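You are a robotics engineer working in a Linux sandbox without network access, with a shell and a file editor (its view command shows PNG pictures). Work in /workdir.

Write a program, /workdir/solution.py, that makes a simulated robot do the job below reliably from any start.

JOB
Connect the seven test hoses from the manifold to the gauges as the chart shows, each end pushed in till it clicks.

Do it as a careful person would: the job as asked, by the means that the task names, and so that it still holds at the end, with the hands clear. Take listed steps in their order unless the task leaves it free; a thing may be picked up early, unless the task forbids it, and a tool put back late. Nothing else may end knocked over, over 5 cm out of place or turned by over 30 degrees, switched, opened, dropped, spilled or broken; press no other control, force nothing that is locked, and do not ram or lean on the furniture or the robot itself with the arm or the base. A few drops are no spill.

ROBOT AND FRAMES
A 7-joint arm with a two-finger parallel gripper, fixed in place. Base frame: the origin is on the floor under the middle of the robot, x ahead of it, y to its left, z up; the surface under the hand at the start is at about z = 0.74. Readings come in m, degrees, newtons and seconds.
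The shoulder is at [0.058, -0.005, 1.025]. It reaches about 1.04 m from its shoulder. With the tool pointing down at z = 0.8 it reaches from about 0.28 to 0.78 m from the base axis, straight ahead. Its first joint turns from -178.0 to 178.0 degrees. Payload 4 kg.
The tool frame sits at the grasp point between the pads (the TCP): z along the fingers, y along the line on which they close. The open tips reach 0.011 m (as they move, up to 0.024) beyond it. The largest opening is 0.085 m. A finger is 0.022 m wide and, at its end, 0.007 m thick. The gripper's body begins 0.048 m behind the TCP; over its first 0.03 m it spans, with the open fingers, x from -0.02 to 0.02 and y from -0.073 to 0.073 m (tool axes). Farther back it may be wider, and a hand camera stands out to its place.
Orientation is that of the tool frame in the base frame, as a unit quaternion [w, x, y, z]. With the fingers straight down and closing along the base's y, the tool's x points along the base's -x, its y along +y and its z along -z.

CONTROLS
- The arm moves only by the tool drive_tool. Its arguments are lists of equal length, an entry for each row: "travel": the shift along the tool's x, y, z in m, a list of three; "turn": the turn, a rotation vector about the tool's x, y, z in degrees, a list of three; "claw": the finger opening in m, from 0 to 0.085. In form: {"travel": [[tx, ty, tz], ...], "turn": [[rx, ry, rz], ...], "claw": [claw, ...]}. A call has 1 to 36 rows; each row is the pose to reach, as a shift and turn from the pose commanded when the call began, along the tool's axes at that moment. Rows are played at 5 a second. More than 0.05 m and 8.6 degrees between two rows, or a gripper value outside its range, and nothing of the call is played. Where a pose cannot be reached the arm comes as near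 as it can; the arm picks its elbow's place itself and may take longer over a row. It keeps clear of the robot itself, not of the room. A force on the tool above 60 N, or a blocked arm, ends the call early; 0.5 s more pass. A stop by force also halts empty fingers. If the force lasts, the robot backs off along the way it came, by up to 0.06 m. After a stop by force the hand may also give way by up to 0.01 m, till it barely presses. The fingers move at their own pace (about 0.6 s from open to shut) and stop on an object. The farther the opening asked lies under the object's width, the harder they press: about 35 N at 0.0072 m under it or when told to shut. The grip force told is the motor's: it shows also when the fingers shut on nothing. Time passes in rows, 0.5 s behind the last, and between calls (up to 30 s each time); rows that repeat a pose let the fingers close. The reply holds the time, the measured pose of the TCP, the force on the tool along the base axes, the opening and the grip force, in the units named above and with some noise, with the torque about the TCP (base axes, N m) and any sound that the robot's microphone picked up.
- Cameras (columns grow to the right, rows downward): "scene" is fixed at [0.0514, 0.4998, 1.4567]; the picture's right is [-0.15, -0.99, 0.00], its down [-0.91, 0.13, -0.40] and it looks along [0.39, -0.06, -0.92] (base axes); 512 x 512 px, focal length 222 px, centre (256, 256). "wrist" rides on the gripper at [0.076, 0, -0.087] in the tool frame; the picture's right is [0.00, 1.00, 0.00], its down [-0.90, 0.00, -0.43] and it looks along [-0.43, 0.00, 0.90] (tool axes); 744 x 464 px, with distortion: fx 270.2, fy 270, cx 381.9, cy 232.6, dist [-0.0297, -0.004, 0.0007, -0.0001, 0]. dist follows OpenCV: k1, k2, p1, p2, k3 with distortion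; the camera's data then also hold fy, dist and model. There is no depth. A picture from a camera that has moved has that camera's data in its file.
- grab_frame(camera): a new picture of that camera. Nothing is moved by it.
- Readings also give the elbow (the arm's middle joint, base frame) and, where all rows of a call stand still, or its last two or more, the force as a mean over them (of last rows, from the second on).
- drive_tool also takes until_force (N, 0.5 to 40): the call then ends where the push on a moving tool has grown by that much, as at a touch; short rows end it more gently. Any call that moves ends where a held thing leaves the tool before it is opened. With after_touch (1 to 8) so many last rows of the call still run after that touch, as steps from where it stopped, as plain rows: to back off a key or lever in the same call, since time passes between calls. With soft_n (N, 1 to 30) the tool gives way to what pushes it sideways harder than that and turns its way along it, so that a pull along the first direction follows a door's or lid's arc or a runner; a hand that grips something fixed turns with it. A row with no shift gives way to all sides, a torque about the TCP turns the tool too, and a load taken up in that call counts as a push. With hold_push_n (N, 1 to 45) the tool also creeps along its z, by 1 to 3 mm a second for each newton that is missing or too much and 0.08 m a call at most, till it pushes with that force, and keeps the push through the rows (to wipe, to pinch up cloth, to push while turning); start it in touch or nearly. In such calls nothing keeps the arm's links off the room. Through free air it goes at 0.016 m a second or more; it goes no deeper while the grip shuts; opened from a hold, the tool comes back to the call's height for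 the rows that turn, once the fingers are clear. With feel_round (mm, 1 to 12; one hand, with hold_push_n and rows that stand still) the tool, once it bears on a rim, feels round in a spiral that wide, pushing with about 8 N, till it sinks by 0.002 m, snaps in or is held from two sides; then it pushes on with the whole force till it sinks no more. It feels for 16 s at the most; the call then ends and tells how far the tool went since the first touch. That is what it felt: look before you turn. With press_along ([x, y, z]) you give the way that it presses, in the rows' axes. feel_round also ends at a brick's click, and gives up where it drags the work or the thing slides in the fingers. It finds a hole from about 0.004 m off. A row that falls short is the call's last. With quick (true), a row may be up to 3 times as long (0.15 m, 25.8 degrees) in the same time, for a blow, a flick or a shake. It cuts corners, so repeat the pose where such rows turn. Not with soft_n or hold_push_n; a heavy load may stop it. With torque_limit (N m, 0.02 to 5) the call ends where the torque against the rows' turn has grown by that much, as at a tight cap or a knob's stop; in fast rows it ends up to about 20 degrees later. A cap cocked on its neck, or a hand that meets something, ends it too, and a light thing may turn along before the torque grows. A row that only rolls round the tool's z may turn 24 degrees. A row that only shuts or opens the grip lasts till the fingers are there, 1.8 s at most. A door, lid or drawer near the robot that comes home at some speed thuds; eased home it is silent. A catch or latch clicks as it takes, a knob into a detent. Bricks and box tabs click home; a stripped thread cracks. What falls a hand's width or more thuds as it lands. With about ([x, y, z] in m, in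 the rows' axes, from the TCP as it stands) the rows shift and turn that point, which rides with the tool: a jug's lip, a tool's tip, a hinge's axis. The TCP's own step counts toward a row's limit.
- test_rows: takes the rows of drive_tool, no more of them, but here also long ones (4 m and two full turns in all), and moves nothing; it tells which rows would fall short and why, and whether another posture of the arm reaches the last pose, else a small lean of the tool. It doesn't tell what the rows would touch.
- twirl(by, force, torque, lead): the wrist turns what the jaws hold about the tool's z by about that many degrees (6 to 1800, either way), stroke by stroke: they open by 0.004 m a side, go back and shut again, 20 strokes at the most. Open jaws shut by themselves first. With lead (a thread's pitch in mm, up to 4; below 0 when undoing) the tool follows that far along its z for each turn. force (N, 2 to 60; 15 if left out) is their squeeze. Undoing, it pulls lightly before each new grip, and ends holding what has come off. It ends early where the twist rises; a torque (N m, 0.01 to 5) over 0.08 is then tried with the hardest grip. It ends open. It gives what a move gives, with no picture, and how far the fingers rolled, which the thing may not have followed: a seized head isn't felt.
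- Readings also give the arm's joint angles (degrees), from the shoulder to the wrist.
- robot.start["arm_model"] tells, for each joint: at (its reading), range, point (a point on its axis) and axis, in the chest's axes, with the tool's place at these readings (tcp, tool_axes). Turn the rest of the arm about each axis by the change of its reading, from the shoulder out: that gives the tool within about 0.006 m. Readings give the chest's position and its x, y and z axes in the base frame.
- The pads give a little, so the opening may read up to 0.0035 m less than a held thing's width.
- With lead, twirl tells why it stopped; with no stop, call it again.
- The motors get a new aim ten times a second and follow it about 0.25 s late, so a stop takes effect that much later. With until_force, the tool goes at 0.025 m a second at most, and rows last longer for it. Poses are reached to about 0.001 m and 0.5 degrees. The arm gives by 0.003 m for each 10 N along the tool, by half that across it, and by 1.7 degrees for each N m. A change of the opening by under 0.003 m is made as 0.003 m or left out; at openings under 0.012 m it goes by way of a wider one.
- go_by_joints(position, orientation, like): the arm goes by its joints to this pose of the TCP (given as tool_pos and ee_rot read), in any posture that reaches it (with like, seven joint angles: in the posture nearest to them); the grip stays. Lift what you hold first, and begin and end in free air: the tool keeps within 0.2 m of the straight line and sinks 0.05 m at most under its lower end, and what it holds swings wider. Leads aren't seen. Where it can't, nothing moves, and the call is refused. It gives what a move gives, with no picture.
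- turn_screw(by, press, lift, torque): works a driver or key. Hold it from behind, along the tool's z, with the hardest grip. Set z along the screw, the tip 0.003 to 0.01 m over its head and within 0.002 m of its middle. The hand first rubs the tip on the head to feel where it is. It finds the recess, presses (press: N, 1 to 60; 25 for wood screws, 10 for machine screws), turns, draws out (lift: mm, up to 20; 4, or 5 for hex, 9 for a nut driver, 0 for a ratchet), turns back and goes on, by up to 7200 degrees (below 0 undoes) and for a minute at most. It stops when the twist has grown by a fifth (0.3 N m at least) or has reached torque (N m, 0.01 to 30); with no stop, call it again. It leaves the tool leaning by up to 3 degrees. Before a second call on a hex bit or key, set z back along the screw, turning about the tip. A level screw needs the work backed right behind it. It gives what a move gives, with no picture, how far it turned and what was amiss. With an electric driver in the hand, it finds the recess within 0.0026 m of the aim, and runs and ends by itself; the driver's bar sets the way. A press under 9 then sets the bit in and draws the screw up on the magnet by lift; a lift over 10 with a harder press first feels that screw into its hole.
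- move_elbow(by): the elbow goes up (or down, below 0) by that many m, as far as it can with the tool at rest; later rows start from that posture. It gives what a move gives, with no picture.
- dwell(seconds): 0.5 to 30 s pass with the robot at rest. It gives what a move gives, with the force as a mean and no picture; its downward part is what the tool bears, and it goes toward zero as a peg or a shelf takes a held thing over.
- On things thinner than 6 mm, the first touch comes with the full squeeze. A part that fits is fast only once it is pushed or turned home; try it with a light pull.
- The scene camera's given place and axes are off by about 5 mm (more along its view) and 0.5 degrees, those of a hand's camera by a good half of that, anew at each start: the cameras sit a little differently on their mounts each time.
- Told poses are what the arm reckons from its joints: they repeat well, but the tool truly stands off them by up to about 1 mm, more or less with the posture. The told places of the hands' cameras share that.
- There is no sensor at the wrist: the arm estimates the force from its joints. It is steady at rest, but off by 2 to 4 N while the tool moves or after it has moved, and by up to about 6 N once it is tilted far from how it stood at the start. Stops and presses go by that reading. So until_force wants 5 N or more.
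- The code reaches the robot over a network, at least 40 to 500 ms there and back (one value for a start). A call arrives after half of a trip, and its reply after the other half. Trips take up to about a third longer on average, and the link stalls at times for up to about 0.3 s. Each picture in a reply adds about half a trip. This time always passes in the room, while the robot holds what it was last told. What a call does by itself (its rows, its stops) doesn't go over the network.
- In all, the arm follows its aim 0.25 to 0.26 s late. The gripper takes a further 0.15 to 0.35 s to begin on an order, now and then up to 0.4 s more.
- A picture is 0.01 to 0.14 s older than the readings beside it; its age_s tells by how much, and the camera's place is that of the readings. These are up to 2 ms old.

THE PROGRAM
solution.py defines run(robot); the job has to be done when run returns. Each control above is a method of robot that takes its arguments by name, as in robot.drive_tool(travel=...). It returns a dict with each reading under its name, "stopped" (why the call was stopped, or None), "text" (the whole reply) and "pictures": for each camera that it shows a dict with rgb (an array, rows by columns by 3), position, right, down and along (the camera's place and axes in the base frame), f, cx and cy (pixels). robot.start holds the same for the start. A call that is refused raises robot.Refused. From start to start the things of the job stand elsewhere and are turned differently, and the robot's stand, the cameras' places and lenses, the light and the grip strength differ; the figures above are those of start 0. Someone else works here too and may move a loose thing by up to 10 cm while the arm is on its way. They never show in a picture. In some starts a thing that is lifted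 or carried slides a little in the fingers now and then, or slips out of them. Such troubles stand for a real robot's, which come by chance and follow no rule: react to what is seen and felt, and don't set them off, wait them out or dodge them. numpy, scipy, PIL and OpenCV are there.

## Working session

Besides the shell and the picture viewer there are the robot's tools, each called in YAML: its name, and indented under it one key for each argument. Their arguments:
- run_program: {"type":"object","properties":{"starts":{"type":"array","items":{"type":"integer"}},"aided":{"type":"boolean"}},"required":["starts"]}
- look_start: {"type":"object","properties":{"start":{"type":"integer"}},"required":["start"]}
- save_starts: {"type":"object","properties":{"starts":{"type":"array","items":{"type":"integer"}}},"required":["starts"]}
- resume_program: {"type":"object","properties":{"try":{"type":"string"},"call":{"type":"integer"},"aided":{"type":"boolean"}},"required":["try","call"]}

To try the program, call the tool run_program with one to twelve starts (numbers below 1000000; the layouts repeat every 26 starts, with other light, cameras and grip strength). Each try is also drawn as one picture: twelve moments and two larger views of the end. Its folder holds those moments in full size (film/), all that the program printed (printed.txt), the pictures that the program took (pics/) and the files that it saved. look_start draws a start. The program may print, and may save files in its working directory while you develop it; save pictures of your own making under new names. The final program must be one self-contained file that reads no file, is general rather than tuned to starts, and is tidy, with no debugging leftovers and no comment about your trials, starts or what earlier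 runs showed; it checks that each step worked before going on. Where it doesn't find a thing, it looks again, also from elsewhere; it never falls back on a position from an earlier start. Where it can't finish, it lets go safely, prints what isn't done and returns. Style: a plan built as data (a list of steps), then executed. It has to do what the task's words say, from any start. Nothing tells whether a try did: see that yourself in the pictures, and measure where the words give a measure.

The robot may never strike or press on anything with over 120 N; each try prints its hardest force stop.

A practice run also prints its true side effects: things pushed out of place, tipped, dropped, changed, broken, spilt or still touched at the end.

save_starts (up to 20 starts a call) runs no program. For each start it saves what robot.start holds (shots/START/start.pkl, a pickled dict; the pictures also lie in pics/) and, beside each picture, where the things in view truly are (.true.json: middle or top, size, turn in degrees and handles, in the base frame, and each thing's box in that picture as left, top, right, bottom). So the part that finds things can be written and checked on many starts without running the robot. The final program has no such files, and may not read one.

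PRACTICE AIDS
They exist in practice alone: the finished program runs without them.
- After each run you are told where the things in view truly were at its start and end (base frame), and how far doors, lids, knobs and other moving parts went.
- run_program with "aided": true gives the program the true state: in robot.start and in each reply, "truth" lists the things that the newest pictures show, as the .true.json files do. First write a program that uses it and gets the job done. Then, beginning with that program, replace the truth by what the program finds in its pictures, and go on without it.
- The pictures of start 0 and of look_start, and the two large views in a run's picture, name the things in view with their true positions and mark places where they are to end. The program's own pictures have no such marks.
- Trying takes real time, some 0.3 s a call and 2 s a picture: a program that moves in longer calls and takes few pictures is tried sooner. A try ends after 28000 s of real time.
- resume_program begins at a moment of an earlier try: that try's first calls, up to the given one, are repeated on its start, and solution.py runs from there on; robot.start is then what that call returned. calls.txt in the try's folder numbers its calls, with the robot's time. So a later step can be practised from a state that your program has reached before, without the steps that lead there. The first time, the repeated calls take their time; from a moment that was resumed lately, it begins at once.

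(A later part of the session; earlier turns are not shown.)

```bash
cd /workdir && ls && wc -l src/* dev/hooks.py dev/watches.py && cat mk.sh lg.sh
```

```text
__pycache__
cal14.pkl
coarse.pkl
dev
e1.py
e2.py
e3.py
e4.py
e5.py
lg.sh
lib0.py
mk.sh
ortho.py
pics
rough.pkl
runs
shots
solution.py
src
src_027
src_031
src_032
start0
t_fix.py
v
   130 src/a_base.py
   213 src/b_arm.py
    86 src/c_picture.py
   116 src/d_bench.py
   258 src/e1_hose.py
    52 src/e2_grasp.py
   127 src/f_room.py
    94 src/g_motion.py
   176 src/h_finder.py
   358 src/i_hands.py
   245 src/j_plugger.py
   144 src/k_job.py
    86 dev/hooks.py
    61 dev/watches.py
  2146 total
#!/bin/bash
cd /workdir; if [ -z "$1" ]; then cat src/*.py > solution.py; else (cat src/*.py dev/hooks.py dev/watches.py; echo "$2"; cat dev/$1.py) > solution.py; fi; python3 -m py_compile solution.py
#!/bin/bash
# lg.sh RUN from to [width] [all]
d=/workdir/runs/$1; [ -d $d ] || d=$(ls -d /workdir/runs/$1*|tail -1)
f="PIC|^[0-9]+ (drive|go_by|dwell)"; [ -n "$5" ] && f="PIC"
awk -v a=${2:-0} -v b=${3:-99999} '{s=$0; sub(/^[^0-9]*/,"",s); if ($0!~/^PRINT|^  |FAILED/) n=s+0; if(n>=a&&n<=b) print}' $d/log.txt | grep -vE "$f" | cut -c1-${4:-190}
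```

```bash
cd /workdir && cat dev/hooks.py dev/watches.py dev/full.py dev/short.py
```

```text
# ---- development hooks (not part of the final program)
import pickle as _pk, time as _tm, traceback as _tb
np.set_printoptions(suppress=True,linewidth=170,precision=4)
LOG=[]; _TXT=open('log.txt','w'); CALLS=[0]; JOB=[None]; STEP=[0]
def log(*a):
    _TXT.write(' '.join(str(x) for x in a)+'\n'); _TXT.flush()
def plain(x):
    if isinstance(x,Picture): return ('pic',getattr(x,'index',None))
    if isinstance(x,Bench): return ('bench',x.origin[0],x.origin[1],x.yaw)
    if isinstance(x,(tuple,list)): return [plain(y) for y in x]
    if isinstance(x,dict): return {k:plain(v) for k,v in x.items()}
    if isinstance(x,np.ndarray): return x.copy()
    return x if x is None or isinstance(x,(int,float,str,set,np.generic)) else str(type(x))
def rec(kind,**k):
    LOG.append(dict(kind=kind,call=CALLS[0],**plain(k)))
def dump(): _pk.dump(LOG,open('log.pkl','wb'))
class Counted:
    def __init__(s,r): s._r=r; s.start=r.start; s.Refused=r.Refused; s.truth=None; s.time=0
    def __getattr__(s,n):
        f=getattr(s._r,n)
        def g(**k):
            CALLS[0]+=1
            try: r=f(**k)
            except s._r.Refused as e:
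                log('!'+str(CALLS[0]),n,'REFUSED',str(e)[:300],LL(np.array(k.get('position',[0,0,0]))),np.round(k.get('like',[]))); raise
            if r.get('truth'): s.truth=r['truth']
            if 'joint angles' in r:
                s.time=r['time']
                extra=[l for l in r['text'].splitlines() if l.startswith('heard') or 'reach' in l or 'short' in l]
                like=('like',[int(a) for a in k['like']]) if 'like' in k and np.abs(np.array(k['like'])-r['joint angles']).max()>12 else ''
                odd=(r['stopped'] and 'until_force' not in k) or extra
                log(('!' if odd else '')+str(CALLS[0]),n[:5],r['time'],len(k.get('travel',[])),'q',[int(a) for a in r['joint angles']],LL(np.array(r['tool_pos'])),'F',r.get('mean force',r['wrist_force']),'o',r['opening'],r['grip_force'],r['stopped'] or '',extra or '',like)
                LOG.append(dict(kind='move',call=CALLS[0],n=n,time=r['time'],q=r['joint angles'],pose=tuple(read_pose(r)),F=r.get('mean force',r['wrist_force']),o=r['opening'],truth=[(t['name'],t['centre'],t.get('tilt')) for t in r.get('truth') or [] if 'hose' in t['name']]))
            return r
        return g
def LB(p): return '(%.0f %.0f %.0f)'%tuple(np.array(p)*1000)
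def LL(p):
    j=JOB[0]
    return '(%.1f %.1f %.1f)'%tuple(j.mover.room.bench.local(p)*1000) if j and j.mover.room else str(p)
def PL(pl):
    b=JOB[0].mover.room.bench; w=pl.way@b.axes
    return '%s az%.0f el%.0f s%.2f'%(LL(pl.centre),np.degrees(np.arctan2(w[1],w[0])),np.degrees(np.arcsin(w[2])),pl.score)
def HH(h): return '%s pitch %.1f yaw %.1f %.2f'%((h.centre*1000).round(1),np.degrees(np.arctan2(h.way[0],h.way[2])),np.degrees(h.way[1]),h.score)
def TT(colour,near=None,r=0.08):
    j=JOB[0]; near=j.arm.pose.p if near is None else near
    T=[t for t in (j.arm.robot.truth or []) if t['name']==f'{colour} hose plug']
    return ' '.join('T%s tilt %s'%(LL(np.array(t['centre'])),t.get('tilt')) for t in T if np.linalg.norm(t['centre']-near)<r)
_look=Arm.look
def _look2(self,camera='wrist'):
    p=_look(self,camera); p.index=CALLS[0]
    rec('pic',index=p.index,camera=camera,tool=p.tool,opening=self.opening,mount=self.mount.copy(),balance=self.balance.copy(),truth=getattr(self.robot,'truth',None),pose=self.pose)
    log(CALLS[0],'PIC',camera)
    return p
Arm.look=_look2
def state(j):
    a=j.arm; room=j.mover.room
    return dict(step=STEP[0],mount=a.mount,balance=a.balance,eyes=np.array(a.eyes),eye=a.eye,aim=a.aim,claw=a.claw,clicks=a.clicks,
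      reply={k:v for k,v in a.reply.items() if k not in('pictures','truth')},bench=room and room.bench,hoses=room and room.hoses,seated=room and room.seated,colour=j.hand.colour,held=j.hand.held,along=j.hand.along,curl=j.hand.curl,far_end=j.hand.far_end,bends=room and room.bends,squints=list(j.hand.squints),pops=a.pops,
      extra={k:v for k,v in vars(j).items() if isinstance(v,(int,float,list,dict,set,str))})
def un_hose(h): return Hose(h[0],h[1],[Plug(*p) for p in h[2]])
def restore(j,s):
    a=j.arm; a.mount,a.balance,a.eyes,a.eye,a.aim,a.claw,a.clicks=s['mount'],s['balance'],list(s['eyes']),Pose(*s['eye']),Pose(*s['aim']),s['claw'],s['clicks']
    a.reply=s['reply']; room=j.mover.room=Room(Bench(*s['bench'][1:]))
    room.hoses={c:un_hose(h) for c,h in s['hoses'].items()}; room.seated=dict(s['seated'])
    j.hand.along=s.get('along'); j.hand.curl=s.get('curl',0); j.hand.far_end=s['far_end'] if 'far_end' in s else s.get('far_part') and s['far_part'][0][0]; room.bends=dict(s.get('bends') or {p:np.zeros(3) for p in room.seated}); j.hand.squints=list(s.get('squints',[0.0])); a.pops=s.get('pops',0); j.hand.colour=s['colour']; j.hand.held=s['held'] and Plug(*s['held']); vars(j).update(s['extra'])
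def watch(name,owner=None,say=None,keep=False,before=None):
    f=getattr(owner,name) if owner else globals()[name]
    def g(*a,**k):
        b=a[1:] if owner else a
        if keep: rec('state',at=name,args=b,state=state(JOB[0]))
        if before: log('>',CALLS[0],name,before(*a,**k))
        t=_tm.process_time()
        try: r=f(*a,**k)
        except Setback as e:
            log('<',CALLS[0],name,'SETBACK',e); raise
        t=_tm.process_time()-t
        rec(name,args=b,kw=k,result=r,cpu=t)
        if say: log('<',CALLS[0],name,'%.1fs'%t,say(r,*a,**k))
        return r
    setattr(owner,name,g) if owner else globals().__setitem__(name,g)
def GG(c): return 'none' if c.handle is None else 'cost %.1f %s tilt %.0f roll %.0f depth %.1f claw %.0f flip %d'%(c.cost,PL(c.handle),np.degrees(c.grasp.tilt),np.degrees(c.grasp.roll),c.grasp.depth*1000,c.grasp.claw*1000,c.grasp.flip)
def HO(h): return 'none' if not h else 'r%.2f '%(rating(h) if h.seen is not None else 0)+' | '.join(PL(p) for p in h.plugs)
def AZ(v):
    w=v@JOB[0].mover.room.bench.axes; return '%.0f'%np.degrees(np.arctan2(w[1],w[0]))
watch('find_hose'); watch('calibrate',say=lambda r,*a:str(r[1]*1000)); watch('follow_hose'); watch('free_ends',Finder,lambda r,s,P,c,p:' || '.join('%.2f sn%.2f %s'%(end_rating(h),h.seen.mean(),' '.join(PL(q) for q in h.plugs)) for h in r))
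watch('fit_held',say=lambda r,*a:HH(r)+' from '+HH(a[1])+' '+TH(a[0].tool)+' M'+LL(in_base(r,a[0].tool).centre))
def TH(P=None):
    j=JOB[0]; P=P or j.arm.pose
    T=[t for t in (j.arm.robot.truth or []) if t['name']==f'{j.hand.colour} hose plug' and np.linalg.norm(t['centre']-P.p)<0.05]
    return ' '.join('T%s tilt %s tool%s'%(LL(np.array(t['centre'])),t.get('tilt'),(P.R.T@(t['centre']-P.p)*1000).round(1)) for t in T)
watch('survey',Finder,lambda r,*a:''.join('\n     %s %s'%(c,HO(h)) for c,h in r.items()))
watch('locate',Finder,lambda r,s,c:'%s %d pics %s %s'%(c,len(r),HO(s.room.hoses[c]),TT(c,r=9)),keep=True)
watch('plug_grasp',Handler,lambda r,*a:GG(r),keep=True); watch('hose_grasp',Handler,lambda r,*a:GG(r)+' along %s'%r.along)
watch('pick',Handler,lambda r,s,*a:'o %.4f curl %.1f '%(s.arm.opening,s.curl)+HH(s.held)+' '+TH(),keep=True)
watch('resting_place',Handler,lambda r,s,*a:PL(r))
watch('holds_well',Plugger,lambda r,s,*a:str(r),keep=True); watch('find_pulled_plugs',Finder,lambda r,s:str(s.room.seated))
watch('lay_down',Handler,keep=True); watch('comb',Handler,keep=True); watch('combing_line',Handler,lambda r,s:LL(r[0].p)+LL(r[0].p+r[1]))
watch('first_port',Plugger,lambda r,s,*a:PORTS[r[0]]+' lean '+AZ(r[1])+' land '+LB(r[2]),keep=True); watch('lean_toward',Plugger,lambda r,s,p,o:PORTS[p]+' lean '+AZ(r),keep=True)
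watch('press_again',Plugger,lambda r,s,p,*a:PORTS[p]+' '+TT(s.room.seated[p],s.bench.ports[p],0.03),keep=True,before=lambda s,p,*a:PORTS[p]+' '+TT(s.room.seated[p],s.bench.ports[p],0.03))
watch('plug_rises',say=lambda r,P,pl:'%d pics '%len(P)+' '.join('%.1f/%.2f'%(a*1000,b) for a,b in zip(*r))); watch('doubtful_plugs',Finder,lambda r,s:str([PORTS[p] for p in s.room.seated])+str([PORTS[p] for p in r]),keep=True)
watch('glide',Arm)
watch('port_shift',Plugger,lambda r,s,p,k,l:'%.1f %.1f n%d'%(r@l*1000,r@np.cross(UP,l)*1000,len(s.squints)))
watch('enter',Plugger,lambda r,s,p,l:'depth %.1f '%(s.depth(p)*1000)+HH(s.held)+' '+TH(),keep=True); watch('sweep',Plugger,lambda *a:'')
watch('push',Plugger,lambda r,s,p,*a:'%s depth %.1f '%(r,s.depth(p)*1000)+TT(s.colour))
watch('carry',Handler,before=lambda s,stops,*a:' '.join(LB(t.place)+'h'*t.hanging for t in stops)); watch('connections',Job,lambda r,s:str({c:s.room.hindering(c) for c in CHART if s.room.hindering(c)})+' '+' '.join(t.title.split()[-2] for t in r[:-2:3]))
watch('seat',Plugger,keep=True); watch('leave',Plugger,keep=True); watch('recover',Job,lambda *a:'',keep=True)
_perform=Job.perform
def _perform2(self,step):
    rec('state',at='step',args=[step.title],state=state(self)); dump()
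    log('=====',CALLS[0],'t=%.0f'%self.arm.robot.time,step.title)
    ok=_perform(self,step); STEP[0]+=1
    if not ok: log('===== FAILED',step.title)
    return ok
Job.perform=_perform2
_init=Job.__init__
def _init2(self,robot):
    _init(self,robot); JOB[0]=self
Job.__init__=_init2
def print(*a): log('PRINT',*a)
def revive(robot,name,call,at=None):
    import glob,builtins
    d=f'/workdir/runs/{name}'
    L=_pk.load(open(d+'/log.pkl','rb')); s=[e for e in L if e['kind']=='state' and e['call']==call and at in(None,e['at'])][0]
    st,sight=[e for e in L if e['kind']=='origin'][0]['data']
    c=Counted(robot); c.start=st
    j=Job.__new__(Job); mv=Arm.move; lk=Arm.look
    Arm.move=lambda *a,**k:None
    def fake_look(self,*a):
        p=Picture(st['pictures']['wrist']); p.tool=read_pose(st); p.hide_fingers(READY); return p
    Arm.look=fake_look; j.__init__(c); Arm.move=mv; Arm.look=lk
    restore(j,s['state']); CALLS[0]=call; STEP[0]=s['state']['step']; c.time=s['state']['reply']['time']
    LOG.append(dict(kind='origin',call=call,data=(st,None)))
    return j,s
def guarded(f):
    import builtins
    try: f()
    except Exception:
        log(_tb.format_exc()); builtins.print('EXC',_tb.format_exc().splitlines()[-1])
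    finally:
        j=JOB[0]
        if j and j.mover.room: rec('state',at='end',args=[],state=state(j)); builtins.print('seated',len(j.mover.room.seated),'t',j.arm.robot.time,'calls',CALLS[0])
        dump()
def origin(robot):
    st={k:v for k,v in robot.start.items() if k!='truth'}; st['pictures']={'wrist':st['pictures']['wrist']}
    LOG.append(dict(kind='origin',call=0,data=(st,None)))
class Enough(Exception): pass
_p3=Job.perform
def _perform3(self,step):
    if STEP[0]>=globals().get('LIMIT',99) or self.arm.robot.time>globals().get('TMAX',9999): raise Enough()
    ok=_p3(self,step)
    if not ok and globals().get('STOP',0): raise Enough()
    return ok
Job.perform=_perform3
_run=run
def run(robot):
    origin(robot)
    def go():
        try: _run(Counted(robot))
        except Enough: pass
    guarded(go)
def run(robot):
    origin(robot)
    def go():
        j=Job(Counted(robot))
        for st in j.preparation(): j.perform(st)
        plan=j.connections()
        for st in plan[:3*HOSES]:
            if j.arm.robot.time<TSTOP: j.perform(st)
        if j.room.seated: j.finder.doubtful_plugs()
    guarded(go)
```

```bash
cd /workdir && cat src/a_base.py src/b_arm.py src/f_room.py src/g_motion.py
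```

```text
"""Connect the seven test hoses from the manifold to the gauges as the chart shows.

The bench frame has its origin on the table under the manifold's middle port,
x along the ports from A to G, y toward the gauges and z up.
"""
from collections import namedtuple
from functools import partial
from itertools import product

import cv2
import numpy as np
from scipy import ndimage, optimize, spatial
from scipy.spatial.transform import Rotation

TABLE = 0.74
PORT_HEIGHT = 0.042
PORT_PITCH = 0.045
GAUGE_ROW = 0.13
TABLE_EDGE = -0.165
HOSE_LENGTH = 0.336
SWING_ROWS = 5  # a hanging hose swings to and fro once in so many rows
MAST = np.array([-0.053, 0.177, 1.52])
HUES = {"red": 3, "orange": 28, "yellow": 71, "green": 142, "blue": 245}

# The chart: for each hose, its manifold port and its gauge.
CHART = {"red": ("A", "RELIEF"), "blue": ("B", "HIGH"), "yellow": ("C", "TOOL"), "green": ("D", "LOW"),
         "white": ("E", "INLET"), "orange": ("F", "PILOT"), "black": ("G", "RETURN")}
PORTS = [*"ABCDEFG", "HIGH", "LOW", "RELIEF", "PILOT", "TOOL", "RETURN", "INLET"]
ENDS = {colour: [PORTS.index(name) for name in names] for colour, names in CHART.items()}

UP = np.array([0.0, 0.0, 1.0])
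Pose = namedtuple("Pose", "p R")
Plug = namedtuple("Plug", "centre way score")
Hose = namedtuple("Hose", "points seen plugs")


class Setback(Exception):
    """A step did not work out and may be tried again."""


class Shortfall(Setback):
    """The arm could not follow its rows."""


# ---------------------------------------------------------------- geometry

def unit(v):
    v = np.asarray(v, float)
    return v / np.maximum(np.linalg.norm(v, axis=-1, keepdims=True), 1e-12)


def dot(a, b):
    return (a * b).sum(-1)


def heading(angle):
    """Level unit vectors for angles in radians."""
    return np.stack([np.cos(angle), np.sin(angle), np.zeros_like(angle)], -1)


def at_height(points, height):
    """Points moved up or down to a height over the table."""
    return points * [1, 1, 0] + (TABLE + height) * UP


def turn(axis, degrees):
    return Rotation.from_rotvec(np.radians(degrees) * unit(axis)).as_matrix()


def frame(z, x):
    """Axes (as columns) with the given z, and x as near as can be to the given one."""
    z = unit(z)
    x = unit(x - z * dot(x, z)[..., None])
    return np.stack([x, np.cross(z, x), np.broadcast_to(z, x.shape)], -1)


def shifted(pose, by):
    return Pose(pose.p + by, pose.R)


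def between(a, b, step=0.04, degrees=8.0):
    """Poses from a (left out) to b, no farther apart than the given step and turn."""
    w = Rotation.from_matrix(a.R.T @ b.R).as_rotvec()
    n = int(np.ceil(max(np.linalg.norm(b.p - a.p) / step, np.degrees(np.linalg.norm(w)) / degrees, 0.5)))
    return [Pose(a.p + (b.p - a.p) * k / n, a.R @ Rotation.from_rotvec(w * k / n).as_matrix())
            for k in range(1, n + 1)]


def through(start, poses, step=0.04, degrees=8.0):
    rows = []
    for pose in poses:
        rows += between(rows[-1] if rows else start, pose, step, degrees)
    return rows


def pick_out(poses, k):
    return Pose(poses.p[k], poses.R[k])


def stacked(poses):
    return Pose(np.array([pose.p for pose in poses]), np.array([pose.R for pose in poses]))


def combinations(*choices):
    """Every combination of the choices, as one flat array for each."""
    return [values.ravel() for values in np.meshgrid(*choices)]


def over(value, limit):
    return np.maximum(value - limit, 0)


def curve(start, out, end, back):
    """Points on a smooth curve that leaves start by out and arrives at end against back."""
    t = np.linspace(0, 1, 60)[:, None]
    return (1 - t) ** 3 * start + 3 * t * (1 - t) * ((1 - t) * (start + out) + t * (end + back)) + t ** 3 * end


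def read_pose(reply):
    w, x, y, z = reply["ee_rot"]
    return Pose(np.array(reply["tool_pos"], float), Rotation.from_quat([x, y, z, w]).as_matrix())


def lattice(centre, ex, ey, half_x, half_y, step):
    """A grid of points in a plane, as rows along ey and columns along ex."""
    nx, ny = round(half_x / step), round(half_y / step)
    ys, xs = np.mgrid[-ny:ny + 1, -nx:nx + 1] * step
    return centre + xs[..., None] * ex + ys[..., None] * ey


# ---------------------------------------------------------------- the arm

class Kinematics:
    """The arm's joints, for many postures at once."""

    def __init__(self, start):
        model = start["arm_model"]
        axes, origin = np.array(start["chest axes"]).T, np.array(start["chest position"])
        self.zero = np.radians(model["at"])
        self.limit = np.radians(model["range"])
        self.points = np.array(model["point"]) @ axes.T + origin
        self.axes = unit(np.array(model["axis"]) @ axes.T)
        self.tool = Pose(axes @ model["tcp"] + origin, axes @ np.array(model["tool_axes"]).T)

    def forward(self, q):
        R, t = np.broadcast_to(np.eye(3), (len(q), 3, 3)), np.zeros((len(q), 3))
        points, axes = [], []
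        for i, (point, axis) in enumerate(zip(self.points, self.axes)):
            points.append(R @ point + t)
            axes.append(R @ axis)
            R = R @ Rotation.from_rotvec((q[:, i, None] - self.zero[i]) * axis).as_matrix()
            t = points[-1] - R @ point
        return R @ self.tool.p + t, R @ self.tool.R, np.stack(points, 1), np.stack(axes, 1)

    def mast_gap(self, q):
        """How far the arm's links stay from the mast on the pedestal and from its head."""
        tcp, _, points, _ = self.forward(q)
        corners = [points[:, 1], points[:, 3], points[:, 5], tcp]
        links = np.concatenate([np.linspace(a, b, 12) for a, b in zip(corners, corners[1:])])
        pole = np.linalg.norm((links - MAST)[..., :2], axis=-1) - 0.09
        return np.minimum(pole, np.linalg.norm(links - MAST - [0.04, 0, 0], axis=-1) - 0.125).min(0)

    def solve(self, p, R, margin=4.0):
        """Elbow-up postures for tool poses, and whether they reach them within the limits.

        Toward the mast, the elbow swivels so that the arm reaches around it.
        """
        wrist = p - 0.31 * R[:, :, 2] - self.points[0]
        q = np.tile([0.0, 0.6, 0.0, 1.4, 0.0, 1.0, 0.0], (len(p), 1))
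        bearing = np.arctan2(wrist[:, 1], wrist[:, 0])
        swivel = -np.clip(2 * (bearing - np.radians(80)), 0, np.radians(85))
        q[:, 0], q[:, 2] = bearing + swivel / 2, swivel
        axes = self.forward(q)[3]
        tool_z, forearm = R[:, :, 2], -axes[:, 4]
        hinge = unit(np.cross(forearm, tool_z))
        q[:, 4] = np.arctan2(dot(np.cross(axes[:, 5], hinge), axes[:, 4]), dot(axes[:, 5], hinge))
        q[:, 5] = np.arccos(np.clip(dot(forearm, tool_z), -1, 1))
        _, now, _, axes = self.forward(q)
        q[:, 6] = np.arctan2(dot(np.cross(now[:, :, 0], R[:, :, 0]), axes[:, 6]), dot(now[:, :, 0], R[:, :, 0]))
        low, high = (self.limit + np.radians([margin, -margin])).T
        low[3] = np.radians(12 + margin)
        for k in range(24):
            q = np.clip(q, low, high)
            tcp, now, points, axes = self.forward(q)
            error = np.hstack([p - tcp, 0.3 * Rotation.from_matrix(R @ now.transpose(0, 2, 1)).as_rotvec()])
            if k == 23:
                break
            J = np.concatenate([np.cross(axes, tcp[:, None] - points), 0.3 * axes], 2)
            drift = np.zeros_like(q)
            drift[:, 2] = 0.3 * (swivel - q[:, 2]) * (k < 14)
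            for _ in range(2):
                rest = error - np.einsum("nj,njk->nk", drift, J)
                gram = J.transpose(0, 2, 1) @ J + 2e-4 * np.eye(6)
                step = drift + (J @ np.linalg.solve(gram, rest[..., None]))[..., 0]
                free = ~(((q <= low) & (step < 0)) | ((q >= high) & (step > 0)))
                J, drift = J * free[..., None], drift * free
            q = q + step * np.minimum(1, 0.4 / np.maximum(abs(step).max(1, keepdims=True), 1e-9))
        return q, (np.linalg.norm(error, axis=1) < 0.002) & (abs(q[:, 2] - swivel) < np.radians(50)) & (self.mast_gap(q) > 0)


class Arm:
    """Moves the tool through poses given in the base frame and takes pictures."""

    def __init__(self, robot):
        self.robot = robot
        self.joints = Kinematics(robot.start)
        self.reply = robot.start
        self.aim = read_pose(robot.start)
        self.claw = 0.085
        self.clicks = self.pops = 0
        self.mount = np.zeros(6)
        self.balance = np.ones(3, np.float32)
        self.eyes = []
        self._note_eye(Picture(robot.start["pictures"]["wrist"]))

    @property
    def pose(self):
        return read_pose(self.reply)

    @property
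    def posture(self):
        return np.radians(self.reply["joint angles"])

    @property
    def force(self):
        return np.array(self.reply.get("mean force", self.reply["wrist_force"]))

    @property
    def opening(self):
        return self.reply["opening"]

    def _listen(self, reply):
        sounds = " ".join(line for line in reply["text"].splitlines() if line.startswith("heard"))
        self.clicks += "snap" in sounds or "click" in sounds
        self.pops += sounds.count("pop")
        if "pop" in sounds:
            self.aim = self.pose
            raise Setback("a plug was pulled out of its port")

    def _note(self, reply):
        self.reply = reply
        self._listen(reply)

    def _note_eye(self, picture):
        """Keep the hand camera's told pose in the tool frame, as a median over the pictures."""
        tool = self.pose
        self.eyes.append(np.c_[tool.R.T @ picture.told.R, tool.R.T @ (picture.told.p - tool.p)])
        eye = np.median(self.eyes, 0)
        self.eye = Pose(eye[:, 3], Rotation.from_matrix(eye[:, :3]).as_matrix())

    def _drive(self, rows, force=None):
        """Play rows, perhaps only till the hand meets a force. Tells whether it did."""
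        start, guard = self.aim, {"until_force": force} if force else {}
        self._note(self.robot.drive_tool(
            travel=[(start.R.T @ (row.p - start.p)).tolist() for row in rows],
            turn=[Rotation.from_matrix(start.R.T @ row.R).as_rotvec(degrees=True).tolist() for row in rows],
            claw=[self.claw] * len(rows), **guard))
        stopped, short = self.reply["stopped"] or "", "out of reach" in self.reply["text"]
        self.aim = self.pose if stopped or short else rows[-1]
        if short:
            raise Shortfall("the hand fell short")
        if stopped and "as was asked" not in stopped:
            raise Setback("the hand was stopped")
        return bool(stopped)

    def move(self, *poses, claw=None, step=0.03, degrees=7.0, rest=0):
        """Go straight through the poses."""
        if claw is not None:
            self.claw = float(claw)
        rows = through(self.aim, poses or [self.aim], step, degrees)
        rows += rows[-1:] * rest
        for first in range(0, len(rows), 20):
            self._drive(rows[first:first + 20])

    def feel(self, shift, force, step):
        """Go straight by a shift, or till the hand meets something. Tells whether it did."""
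        start = self.aim
        met = self._drive(between(start, shifted(start, shift), max(step, np.linalg.norm(shift) / 30)), force)
        if met:
            self.aim = shifted(start, unit(shift) * dot(self.pose.p - start.p, unit(shift)))
        return met

    def _joint_way(self, pose, posture, shares):
        """Poses at shares of the way on which the joints turn evenly to the posture of a pose."""
        shares = np.r_[0, shares, 1][:, None]
        p, R = self.joints.forward(self.posture + shares * (posture - self.posture))[:2]
        blend = np.hstack([1 - shares, shares])
        errors = Rotation.from_matrix([self.aim.R @ R[0].T, pose.R @ R[-1].T]).as_rotvec()
        p, R = p + blend @ [self.aim.p - p[0], pose.p - p[-1]], Rotation.from_rotvec(blend @ errors).as_matrix() @ R
        return [Pose(*row) for row in zip(p, R)][1:-1]

    def glide(self, pose, posture, force=None):
        """Go to a pose as the joints would, so gently that a hanging hose is not set swinging.

        With a force, the hand stops where it is held back by that much, and gives way. Tells whether it did.
        """
        steps = len(through(self.aim, self._joint_way(pose, posture, [0.25, 0.5, 0.75, 1]), 0.035, 6.5))
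        if steps > 22:
            return (self.glide(*self._joint_way(pose, posture, [0.5]), (self.posture + posture) / 2, force)
                    or self.glide(pose, posture, force))
        start, speeds = self.aim, np.convolve(np.ones(steps), np.convolve(*np.ones((2, 1 if force else SWING_ROWS))))
        rows = through(start, self._joint_way(pose, posture, np.cumsum(speeds) / speeds.sum()), 0.048, 8.3)
        try:
            held_back = self._drive(rows, force)
        except Shortfall:
            self.swing(pose, posture)
            return False
        if held_back:
            self.move(shifted(self.aim, 0.015 * unit(start.p - self.aim.p)))
        return held_back

    def swing(self, pose, posture):
        """Go to a pose in free air by the joints."""
        x, y, z, w = Rotation.from_matrix(pose.R).as_quat()
        try:
            self._note(self.robot.go_by_joints(position=pose.p.tolist(), orientation=[w, x, y, z],
                                               like=np.degrees(posture).tolist()))
        except self.robot.Refused:
            if min(pose.p[2], self.aim.p[2]) < TABLE + 0.14:
                raise Setback("the arm found no way to a pose") from None
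            self.move(pose)
        self.aim = pose
        if self.reply["stopped"] or np.linalg.norm(self.pose.p - pose.p) > 0.005:
            self.aim = self.pose
            raise Setback("the arm was stopped on its way")

    def wait(self, seconds):
        self._note(self.robot.dwell(seconds=seconds))

    def look(self, camera="wrist"):
        reply = self.robot.grab_frame(camera=camera)
        self._listen(reply)
        picture = Picture(reply["pictures"][camera])
        if camera == "wrist":
            self._note_eye(picture)
            axes = picture.told.R @ self.eye.R.T
            picture.tool = Pose(picture.told.p - axes @ self.eye.p, axes)
            picture.rgb *= self.balance
            picture.remount(self.mount)
            picture.hide_fingers(self.opening)
        return picture


# ---------------------------------------------------------------- clearance

FINGER = [(x, y, z, 0) for x in (-11, 0, 11) for y in (0, 7) for z in (24, 14)] + [
    (x * side, y, z, radius) for side in (-1, 1)
    for x, y, z, radius in ((4, 7, 2, 8), (4, 7, -13, 8), (6, 20, -28, 12), (6, 8, -40, 13), (6, 34, -55, 14))]
BODY = [(0, -25, -70, 22), (0, 0, -70, 22), (0, 25, -70, 22), (85, -10, -95, 22), (85, 10, -95, 22),
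        (55, 0, -100, 18), (55, -25, -150, 27), (55, 25, -150, 27), (-42, 0, -98, 25)] + [
    (0, 0, z, 46) for z in range(-115, -340, -40)]


def hand_balls(opening):
    """Centres (tool frame) and radii of balls that make up the hand."""
    fingers = [(x, side * (y + 500 * opening), z, radius) for x, y, z, radius in FINGER for side in (-1, 1)]
    balls = np.array(fingers + BODY) / 1000
    return balls[:, :3], balls[:, 3]


def outside(*beyond):
    """Signed distance from a box, given how far points lie beyond it along each axis."""
    beyond = np.stack(np.broadcast_arrays(*beyond))
    return np.linalg.norm(np.maximum(beyond, 0), axis=0) + np.minimum(beyond.max(0), 0)


def hose_gap(points, hoses):
    """Distance from hoses and their loose plugs."""
    gap = np.full(points.shape[:-1], 0.1)
    plugs = [plug.centre + along * plug.way for hose in hoses for plug in hose.plugs
             for along in (-0.017, -0.007, 0.002, 0.009, 0.018)]
    for cloud, radius in (([point for hose in hoses for point in hose.points], 0.0025), (plugs, 0.008)):
        if cloud:
            gap = np.minimum(gap, spatial.cKDTree(cloud).query(points, distance_upper_bound=0.11)[0] - radius)
    return gap


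def without(hose, handle):
    """A hose less the plug or stretch that is to be taken."""
    along = (hose.points - handle.centre) @ handle.way
    beside = np.linalg.norm(hose.points - handle.centre - along[:, None] * handle.way, axis=1)
    return Hose(hose.points[(abs(along) > 0.045) | (beside > 0.004 + 0.25 * abs(along))], None,
                [plug for plug in hose.plugs if np.linalg.norm(plug.centre - handle.centre) > 0.008])


def guessed(points):
    """A hose that is believed to run through points, but has not been seen there."""
    return Hose(points, np.zeros(len(points)), [])


def arch(ferrule, other):
    return guessed(curve(ferrule, 0.17 * UP, other, 0.17 * UP))


def trailing(ferrule, end):
    return guessed(curve(ferrule, 0.09 * UP, end, 0.3 * (ferrule - end)))


def outline(hose):
    """The points of a hose and its plugs, and how well each showed."""
    plugs = [plug.centre + along * plug.way for plug in hose.plugs for along in np.arange(-0.018, 0.025, 0.006)]
    return np.vstack([hose.points, *plugs]), np.r_[hose.seen, np.full(len(plugs), 0.5)]


def crossings(upper, lower):
    """How many more times one hose passes over another than under it."""
    (a, a_seen), (b, b_seen) = outline(upper), outline(lower)
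    apart = np.linalg.norm((a[:, None] - b)[..., :2], axis=-1)
    places, count = ndimage.label(apart < 0.0075, np.ones((3, 3)))
    total = 0
    for i, j in ndimage.minimum_position(apart, places, range(1, count + 1)):
        if apart[i, j] < 0.0043:
            here, there = slice(max(i - 1, 0), i + 2), slice(max(j - 1, 0), j + 2)
            total += np.sign(125 * (a[here, 2].mean() - b[there, 2].mean()) + a_seen[here].min() - b_seen[there].min())
    return total


class Room:
    """What is known to be on the bench, and how far the hand stays from it."""

    def __init__(self, bench):
        self.bench = bench
        self.hoses = {}
        self.seated = {}
        self.bends = {}
        self.misses = []

    def anchors(self, colour):
        return [port for port, owner in self.seated.items() if owner == colour]

    def seated_plug(self, port):
        return Plug(self.bench.ports[port] + 0.013 * UP, -UP, 1.0)

    def ferrule(self, port):
        return self.bench.ports[port] + 0.038 * UP

    def others(self, colour):
        return [hose for name, hose in self.hoses.items() if name != colour]

    def hindering(self, colour):
        """The loose hoses that lie on this one, or where it is to go."""
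        route = np.linspace(*self.bench.ports[ENDS[colour]], 20)
        own = self.hoses.get(colour)
        return [name for name, hose in self.hoses.items() if name != colour and not self.anchors(name)
                and (own and hose.plugs and crossings(hose, own) > 0
                     or np.linalg.norm((outline(hose)[0][:, None] - route)[..., :2], axis=-1).min() < 0.035)]

    def solid_gap(self, points):
        """Distance from the table, the fixtures, the seated plugs and the space left to the chart."""
        x, y, z = np.moveaxis(self.bench.local(points), -1, 0)
        ends = abs(x) - 0.162
        gaps = [z, outside(ends, abs(y + 0.002) - 0.027, z - PORT_HEIGHT),
                outside(ends, abs(y - 0.1775) - 0.0775, z - PORT_HEIGHT),
                np.maximum(outside(ends, abs(y - 0.2085) - 0.0465, z - 0.105),
                           0.81 * (z - PORT_HEIGHT) - 0.59 * (y - 0.162) - 0.012),
                outside(ends - 0.023, np.minimum(abs(y + 0.002), abs(y - 0.178)) - 0.012, z - 0.01),
                outside(abs(x) - 0.42, 0.89 * (0.27 + 0.5 * over(z, 0.08) - y), z - 0.36)]
        for u, v, _ in self.bench.local(self.bench.ports[list(self.seated)]):
            away = np.hypot(x - u, y - v)
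            gaps += [outside(away - 0.0087, z - 0.064), outside(away - 0.0045, z - 0.08)]
        return np.min(gaps, 0)

    def gaps(self, poses, opening, hoses):
        """For tool poses, the hand's least distance from solids, and that of its fingers and its body from hoses."""
        centres, radii = hand_balls(opening)
        points = poses.p[:, None] + centres @ poses.R.transpose(0, 2, 1)
        soft, fingers = hose_gap(points, hoses) - radii, centres[:, 2] > 0
        return (self.solid_gap(points) - radii).min(1), soft[:, fingers].min(1), soft[:, ~fingers].min(1)


# ---------------------------------------------------------------- moving about the bench

def tilted(facing, tilt, roll=0.0):
    """Tool axes with x toward facing, the fingers tipped that way by tilt and sideways by roll (radians)."""
    tilt, roll = np.asarray(tilt)[..., None], np.asarray(roll)[..., None]
    down = np.sin(roll) * np.cross(UP, facing) - np.cos(roll) * UP
    return frame(np.sin(tilt) * facing + np.cos(tilt) * down, facing)


class Mover:
    """Chooses poses and ways for the hand that the arm can reach and that are clear of the room."""

    def __init__(self, arm):
        self.arm, self.room = arm, None
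        self.random = np.random.default_rng(0)
        arm.move(claw=READY)
        self.sight = arm.look()

    def postures(self, poses):
        """Postures for tool poses, with a cost that is infinite out of reach and high near a limit."""
        q, reached = self.arm.joints.solve(poses.p, poses.R)
        _, _, swivel, elbow, twist, wrist, roll = abs(np.degrees(q)).T
        strain = (over(30, wrist) + over(wrist, 103) + over(30, elbow) + over(elbow, 130) + over(roll, 160)
                  + over(swivel, 15) / 5 + over(twist, 130)) / 15
        return q, np.where(reached, strain, np.inf)

    def inward(self, place):
        return unit((self.arm.joints.points[0] - place) * [1, 1, 0])

    def travel(self, goal, carried=None):
        """Go to a pose by the joints, by way of raised poses where the direct way is not clear."""
        arm, hoses = self.arm, self.room.others(carried)
        ends = [shifted(pose, rise * UP + over(rise, 0.1) * self.inward(pose.p) * (self.reach(pose) > 0.62))
                for pose in (arm.pose, goal) for rise in ((0.0, 0.04, 0.08, 0.13) if carried else (0.0, 0.06, 0.13, 0.22))]
        q, strain = self.postures(stacked(ends))
        q[0], strain[0] = arm.posture, 0
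        routes = [list(dict.fromkeys([0, out, 4 + back, 4])) for out in range(4) for back in range(4)]
        best = (-np.inf, None)
        for route in sorted(routes, key=lambda stops: (len(stops), sum(k % 4 for k in stops))):
            if np.isfinite(strain[route]).all():
                path = np.vstack([np.linspace(q[a], q[b], 25) for a, b in zip(route, route[1:])])
                solid, *soft = self.room.gaps(Pose(*arm.joints.forward(path)[:2]), arm.opening, hoses)
                soft = np.min(soft, 0)
                margin = min(solid.min() - min(0.03, 0.8 * solid[0], 0.8 * solid[-1]),
                             0.1 * (soft.min() - min(0.025, soft[0] - 0.003, soft[-1] - 0.003)), 0)
                best = max(best, (margin, route), key=lambda option: option[0])
                if margin == 0:
                    break
        if best[0] < -0.005:
            raise Setback("there is no clear way to a pose")
        for k in best[1][1:]:
            arm.swing(ends[k], q[k])

    def reach(self, poses):
        """How far the wrist is from the shoulder."""
        return np.linalg.norm(poses.p - 0.31 * poses.R[..., 2] - self.arm.joints.points[1], axis=-1)

    def view(self, spot, region, facing=None, tilt=0.175, leeway=0.03, count=500):
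        """Take a picture of a region's points with the hand camera as near as can be to a spot."""
        arm, random = self.arm, self.random
        facing = arm.pose.R[:, 0] if facing is None else facing
        veer = random.normal(0, 1, count) * random.choice([0.1, 0.5, 1.5], count)
        axes = tilted(heading(np.arctan2(facing[1], facing[0]) + veer), tilt + random.uniform(-0.525, 0.525, count),
                      random.normal(0, 0.25, count))
        inward = self.inward(spot)
        beyond = over(np.linalg.norm(spot - arm.joints.points[0]), 0.72)
        stray = random.normal(0, leeway, (count, 3)) + random.exponential(leeway, (count, 1)) * (inward + UP / 2)
        stray = 2 * random.random((count, 1)) ** 2 * stray + random.uniform(0, 1.5 * beyond, (count, 1)) * inward
        poses = Pose(spot + stray - axes @ arm.eye.p, axes)
        local = (region - poses.p[:, None]) @ axes
        uv = self.sight.project(self.sight.tool.p + local @ self.sight.tool.R.T)
        hidden = 1 - np.mean([self.sight.shows(uv + [0, down]) for down in (-20, 0, 20)], (0, 2))
        solid, *soft = self.room.gaps(poses, READY, self.room.others(None))
        cost = (8 * hidden + np.linalg.norm(stray, axis=1) / leeway / 2 + abs(veer) + 2 * (1 + axes[:, 2, 2])
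                + np.linalg.norm(uv.mean(1) - self.sight.centre + [0, 90], axis=1) / 300)
        cost[(solid < 0.025) | (np.min(soft, 0) < 0.025) | (self.reach(poses) > 0.72)] = np.inf
        order = np.argsort(cost)[:200]
        q, strain = self.postures(pick_out(poses, order))
        cost = cost[order] + strain + 0.3 * abs(q - arm.posture).max(1)
        for k in np.argsort(cost)[:4]:
            if np.isfinite(cost[k]):
                try:
                    self.travel(pick_out(poses, order[k]))
                    return arm.look()
                except Setback:
                    continue
        return None

    def views(self, spots, region, facing=None):
        """Pictures from those of the spots that can be reached."""
        pictures = [self.view(spot, region, facing) for spot in spots]
        return [picture for picture in pictures if picture]
```

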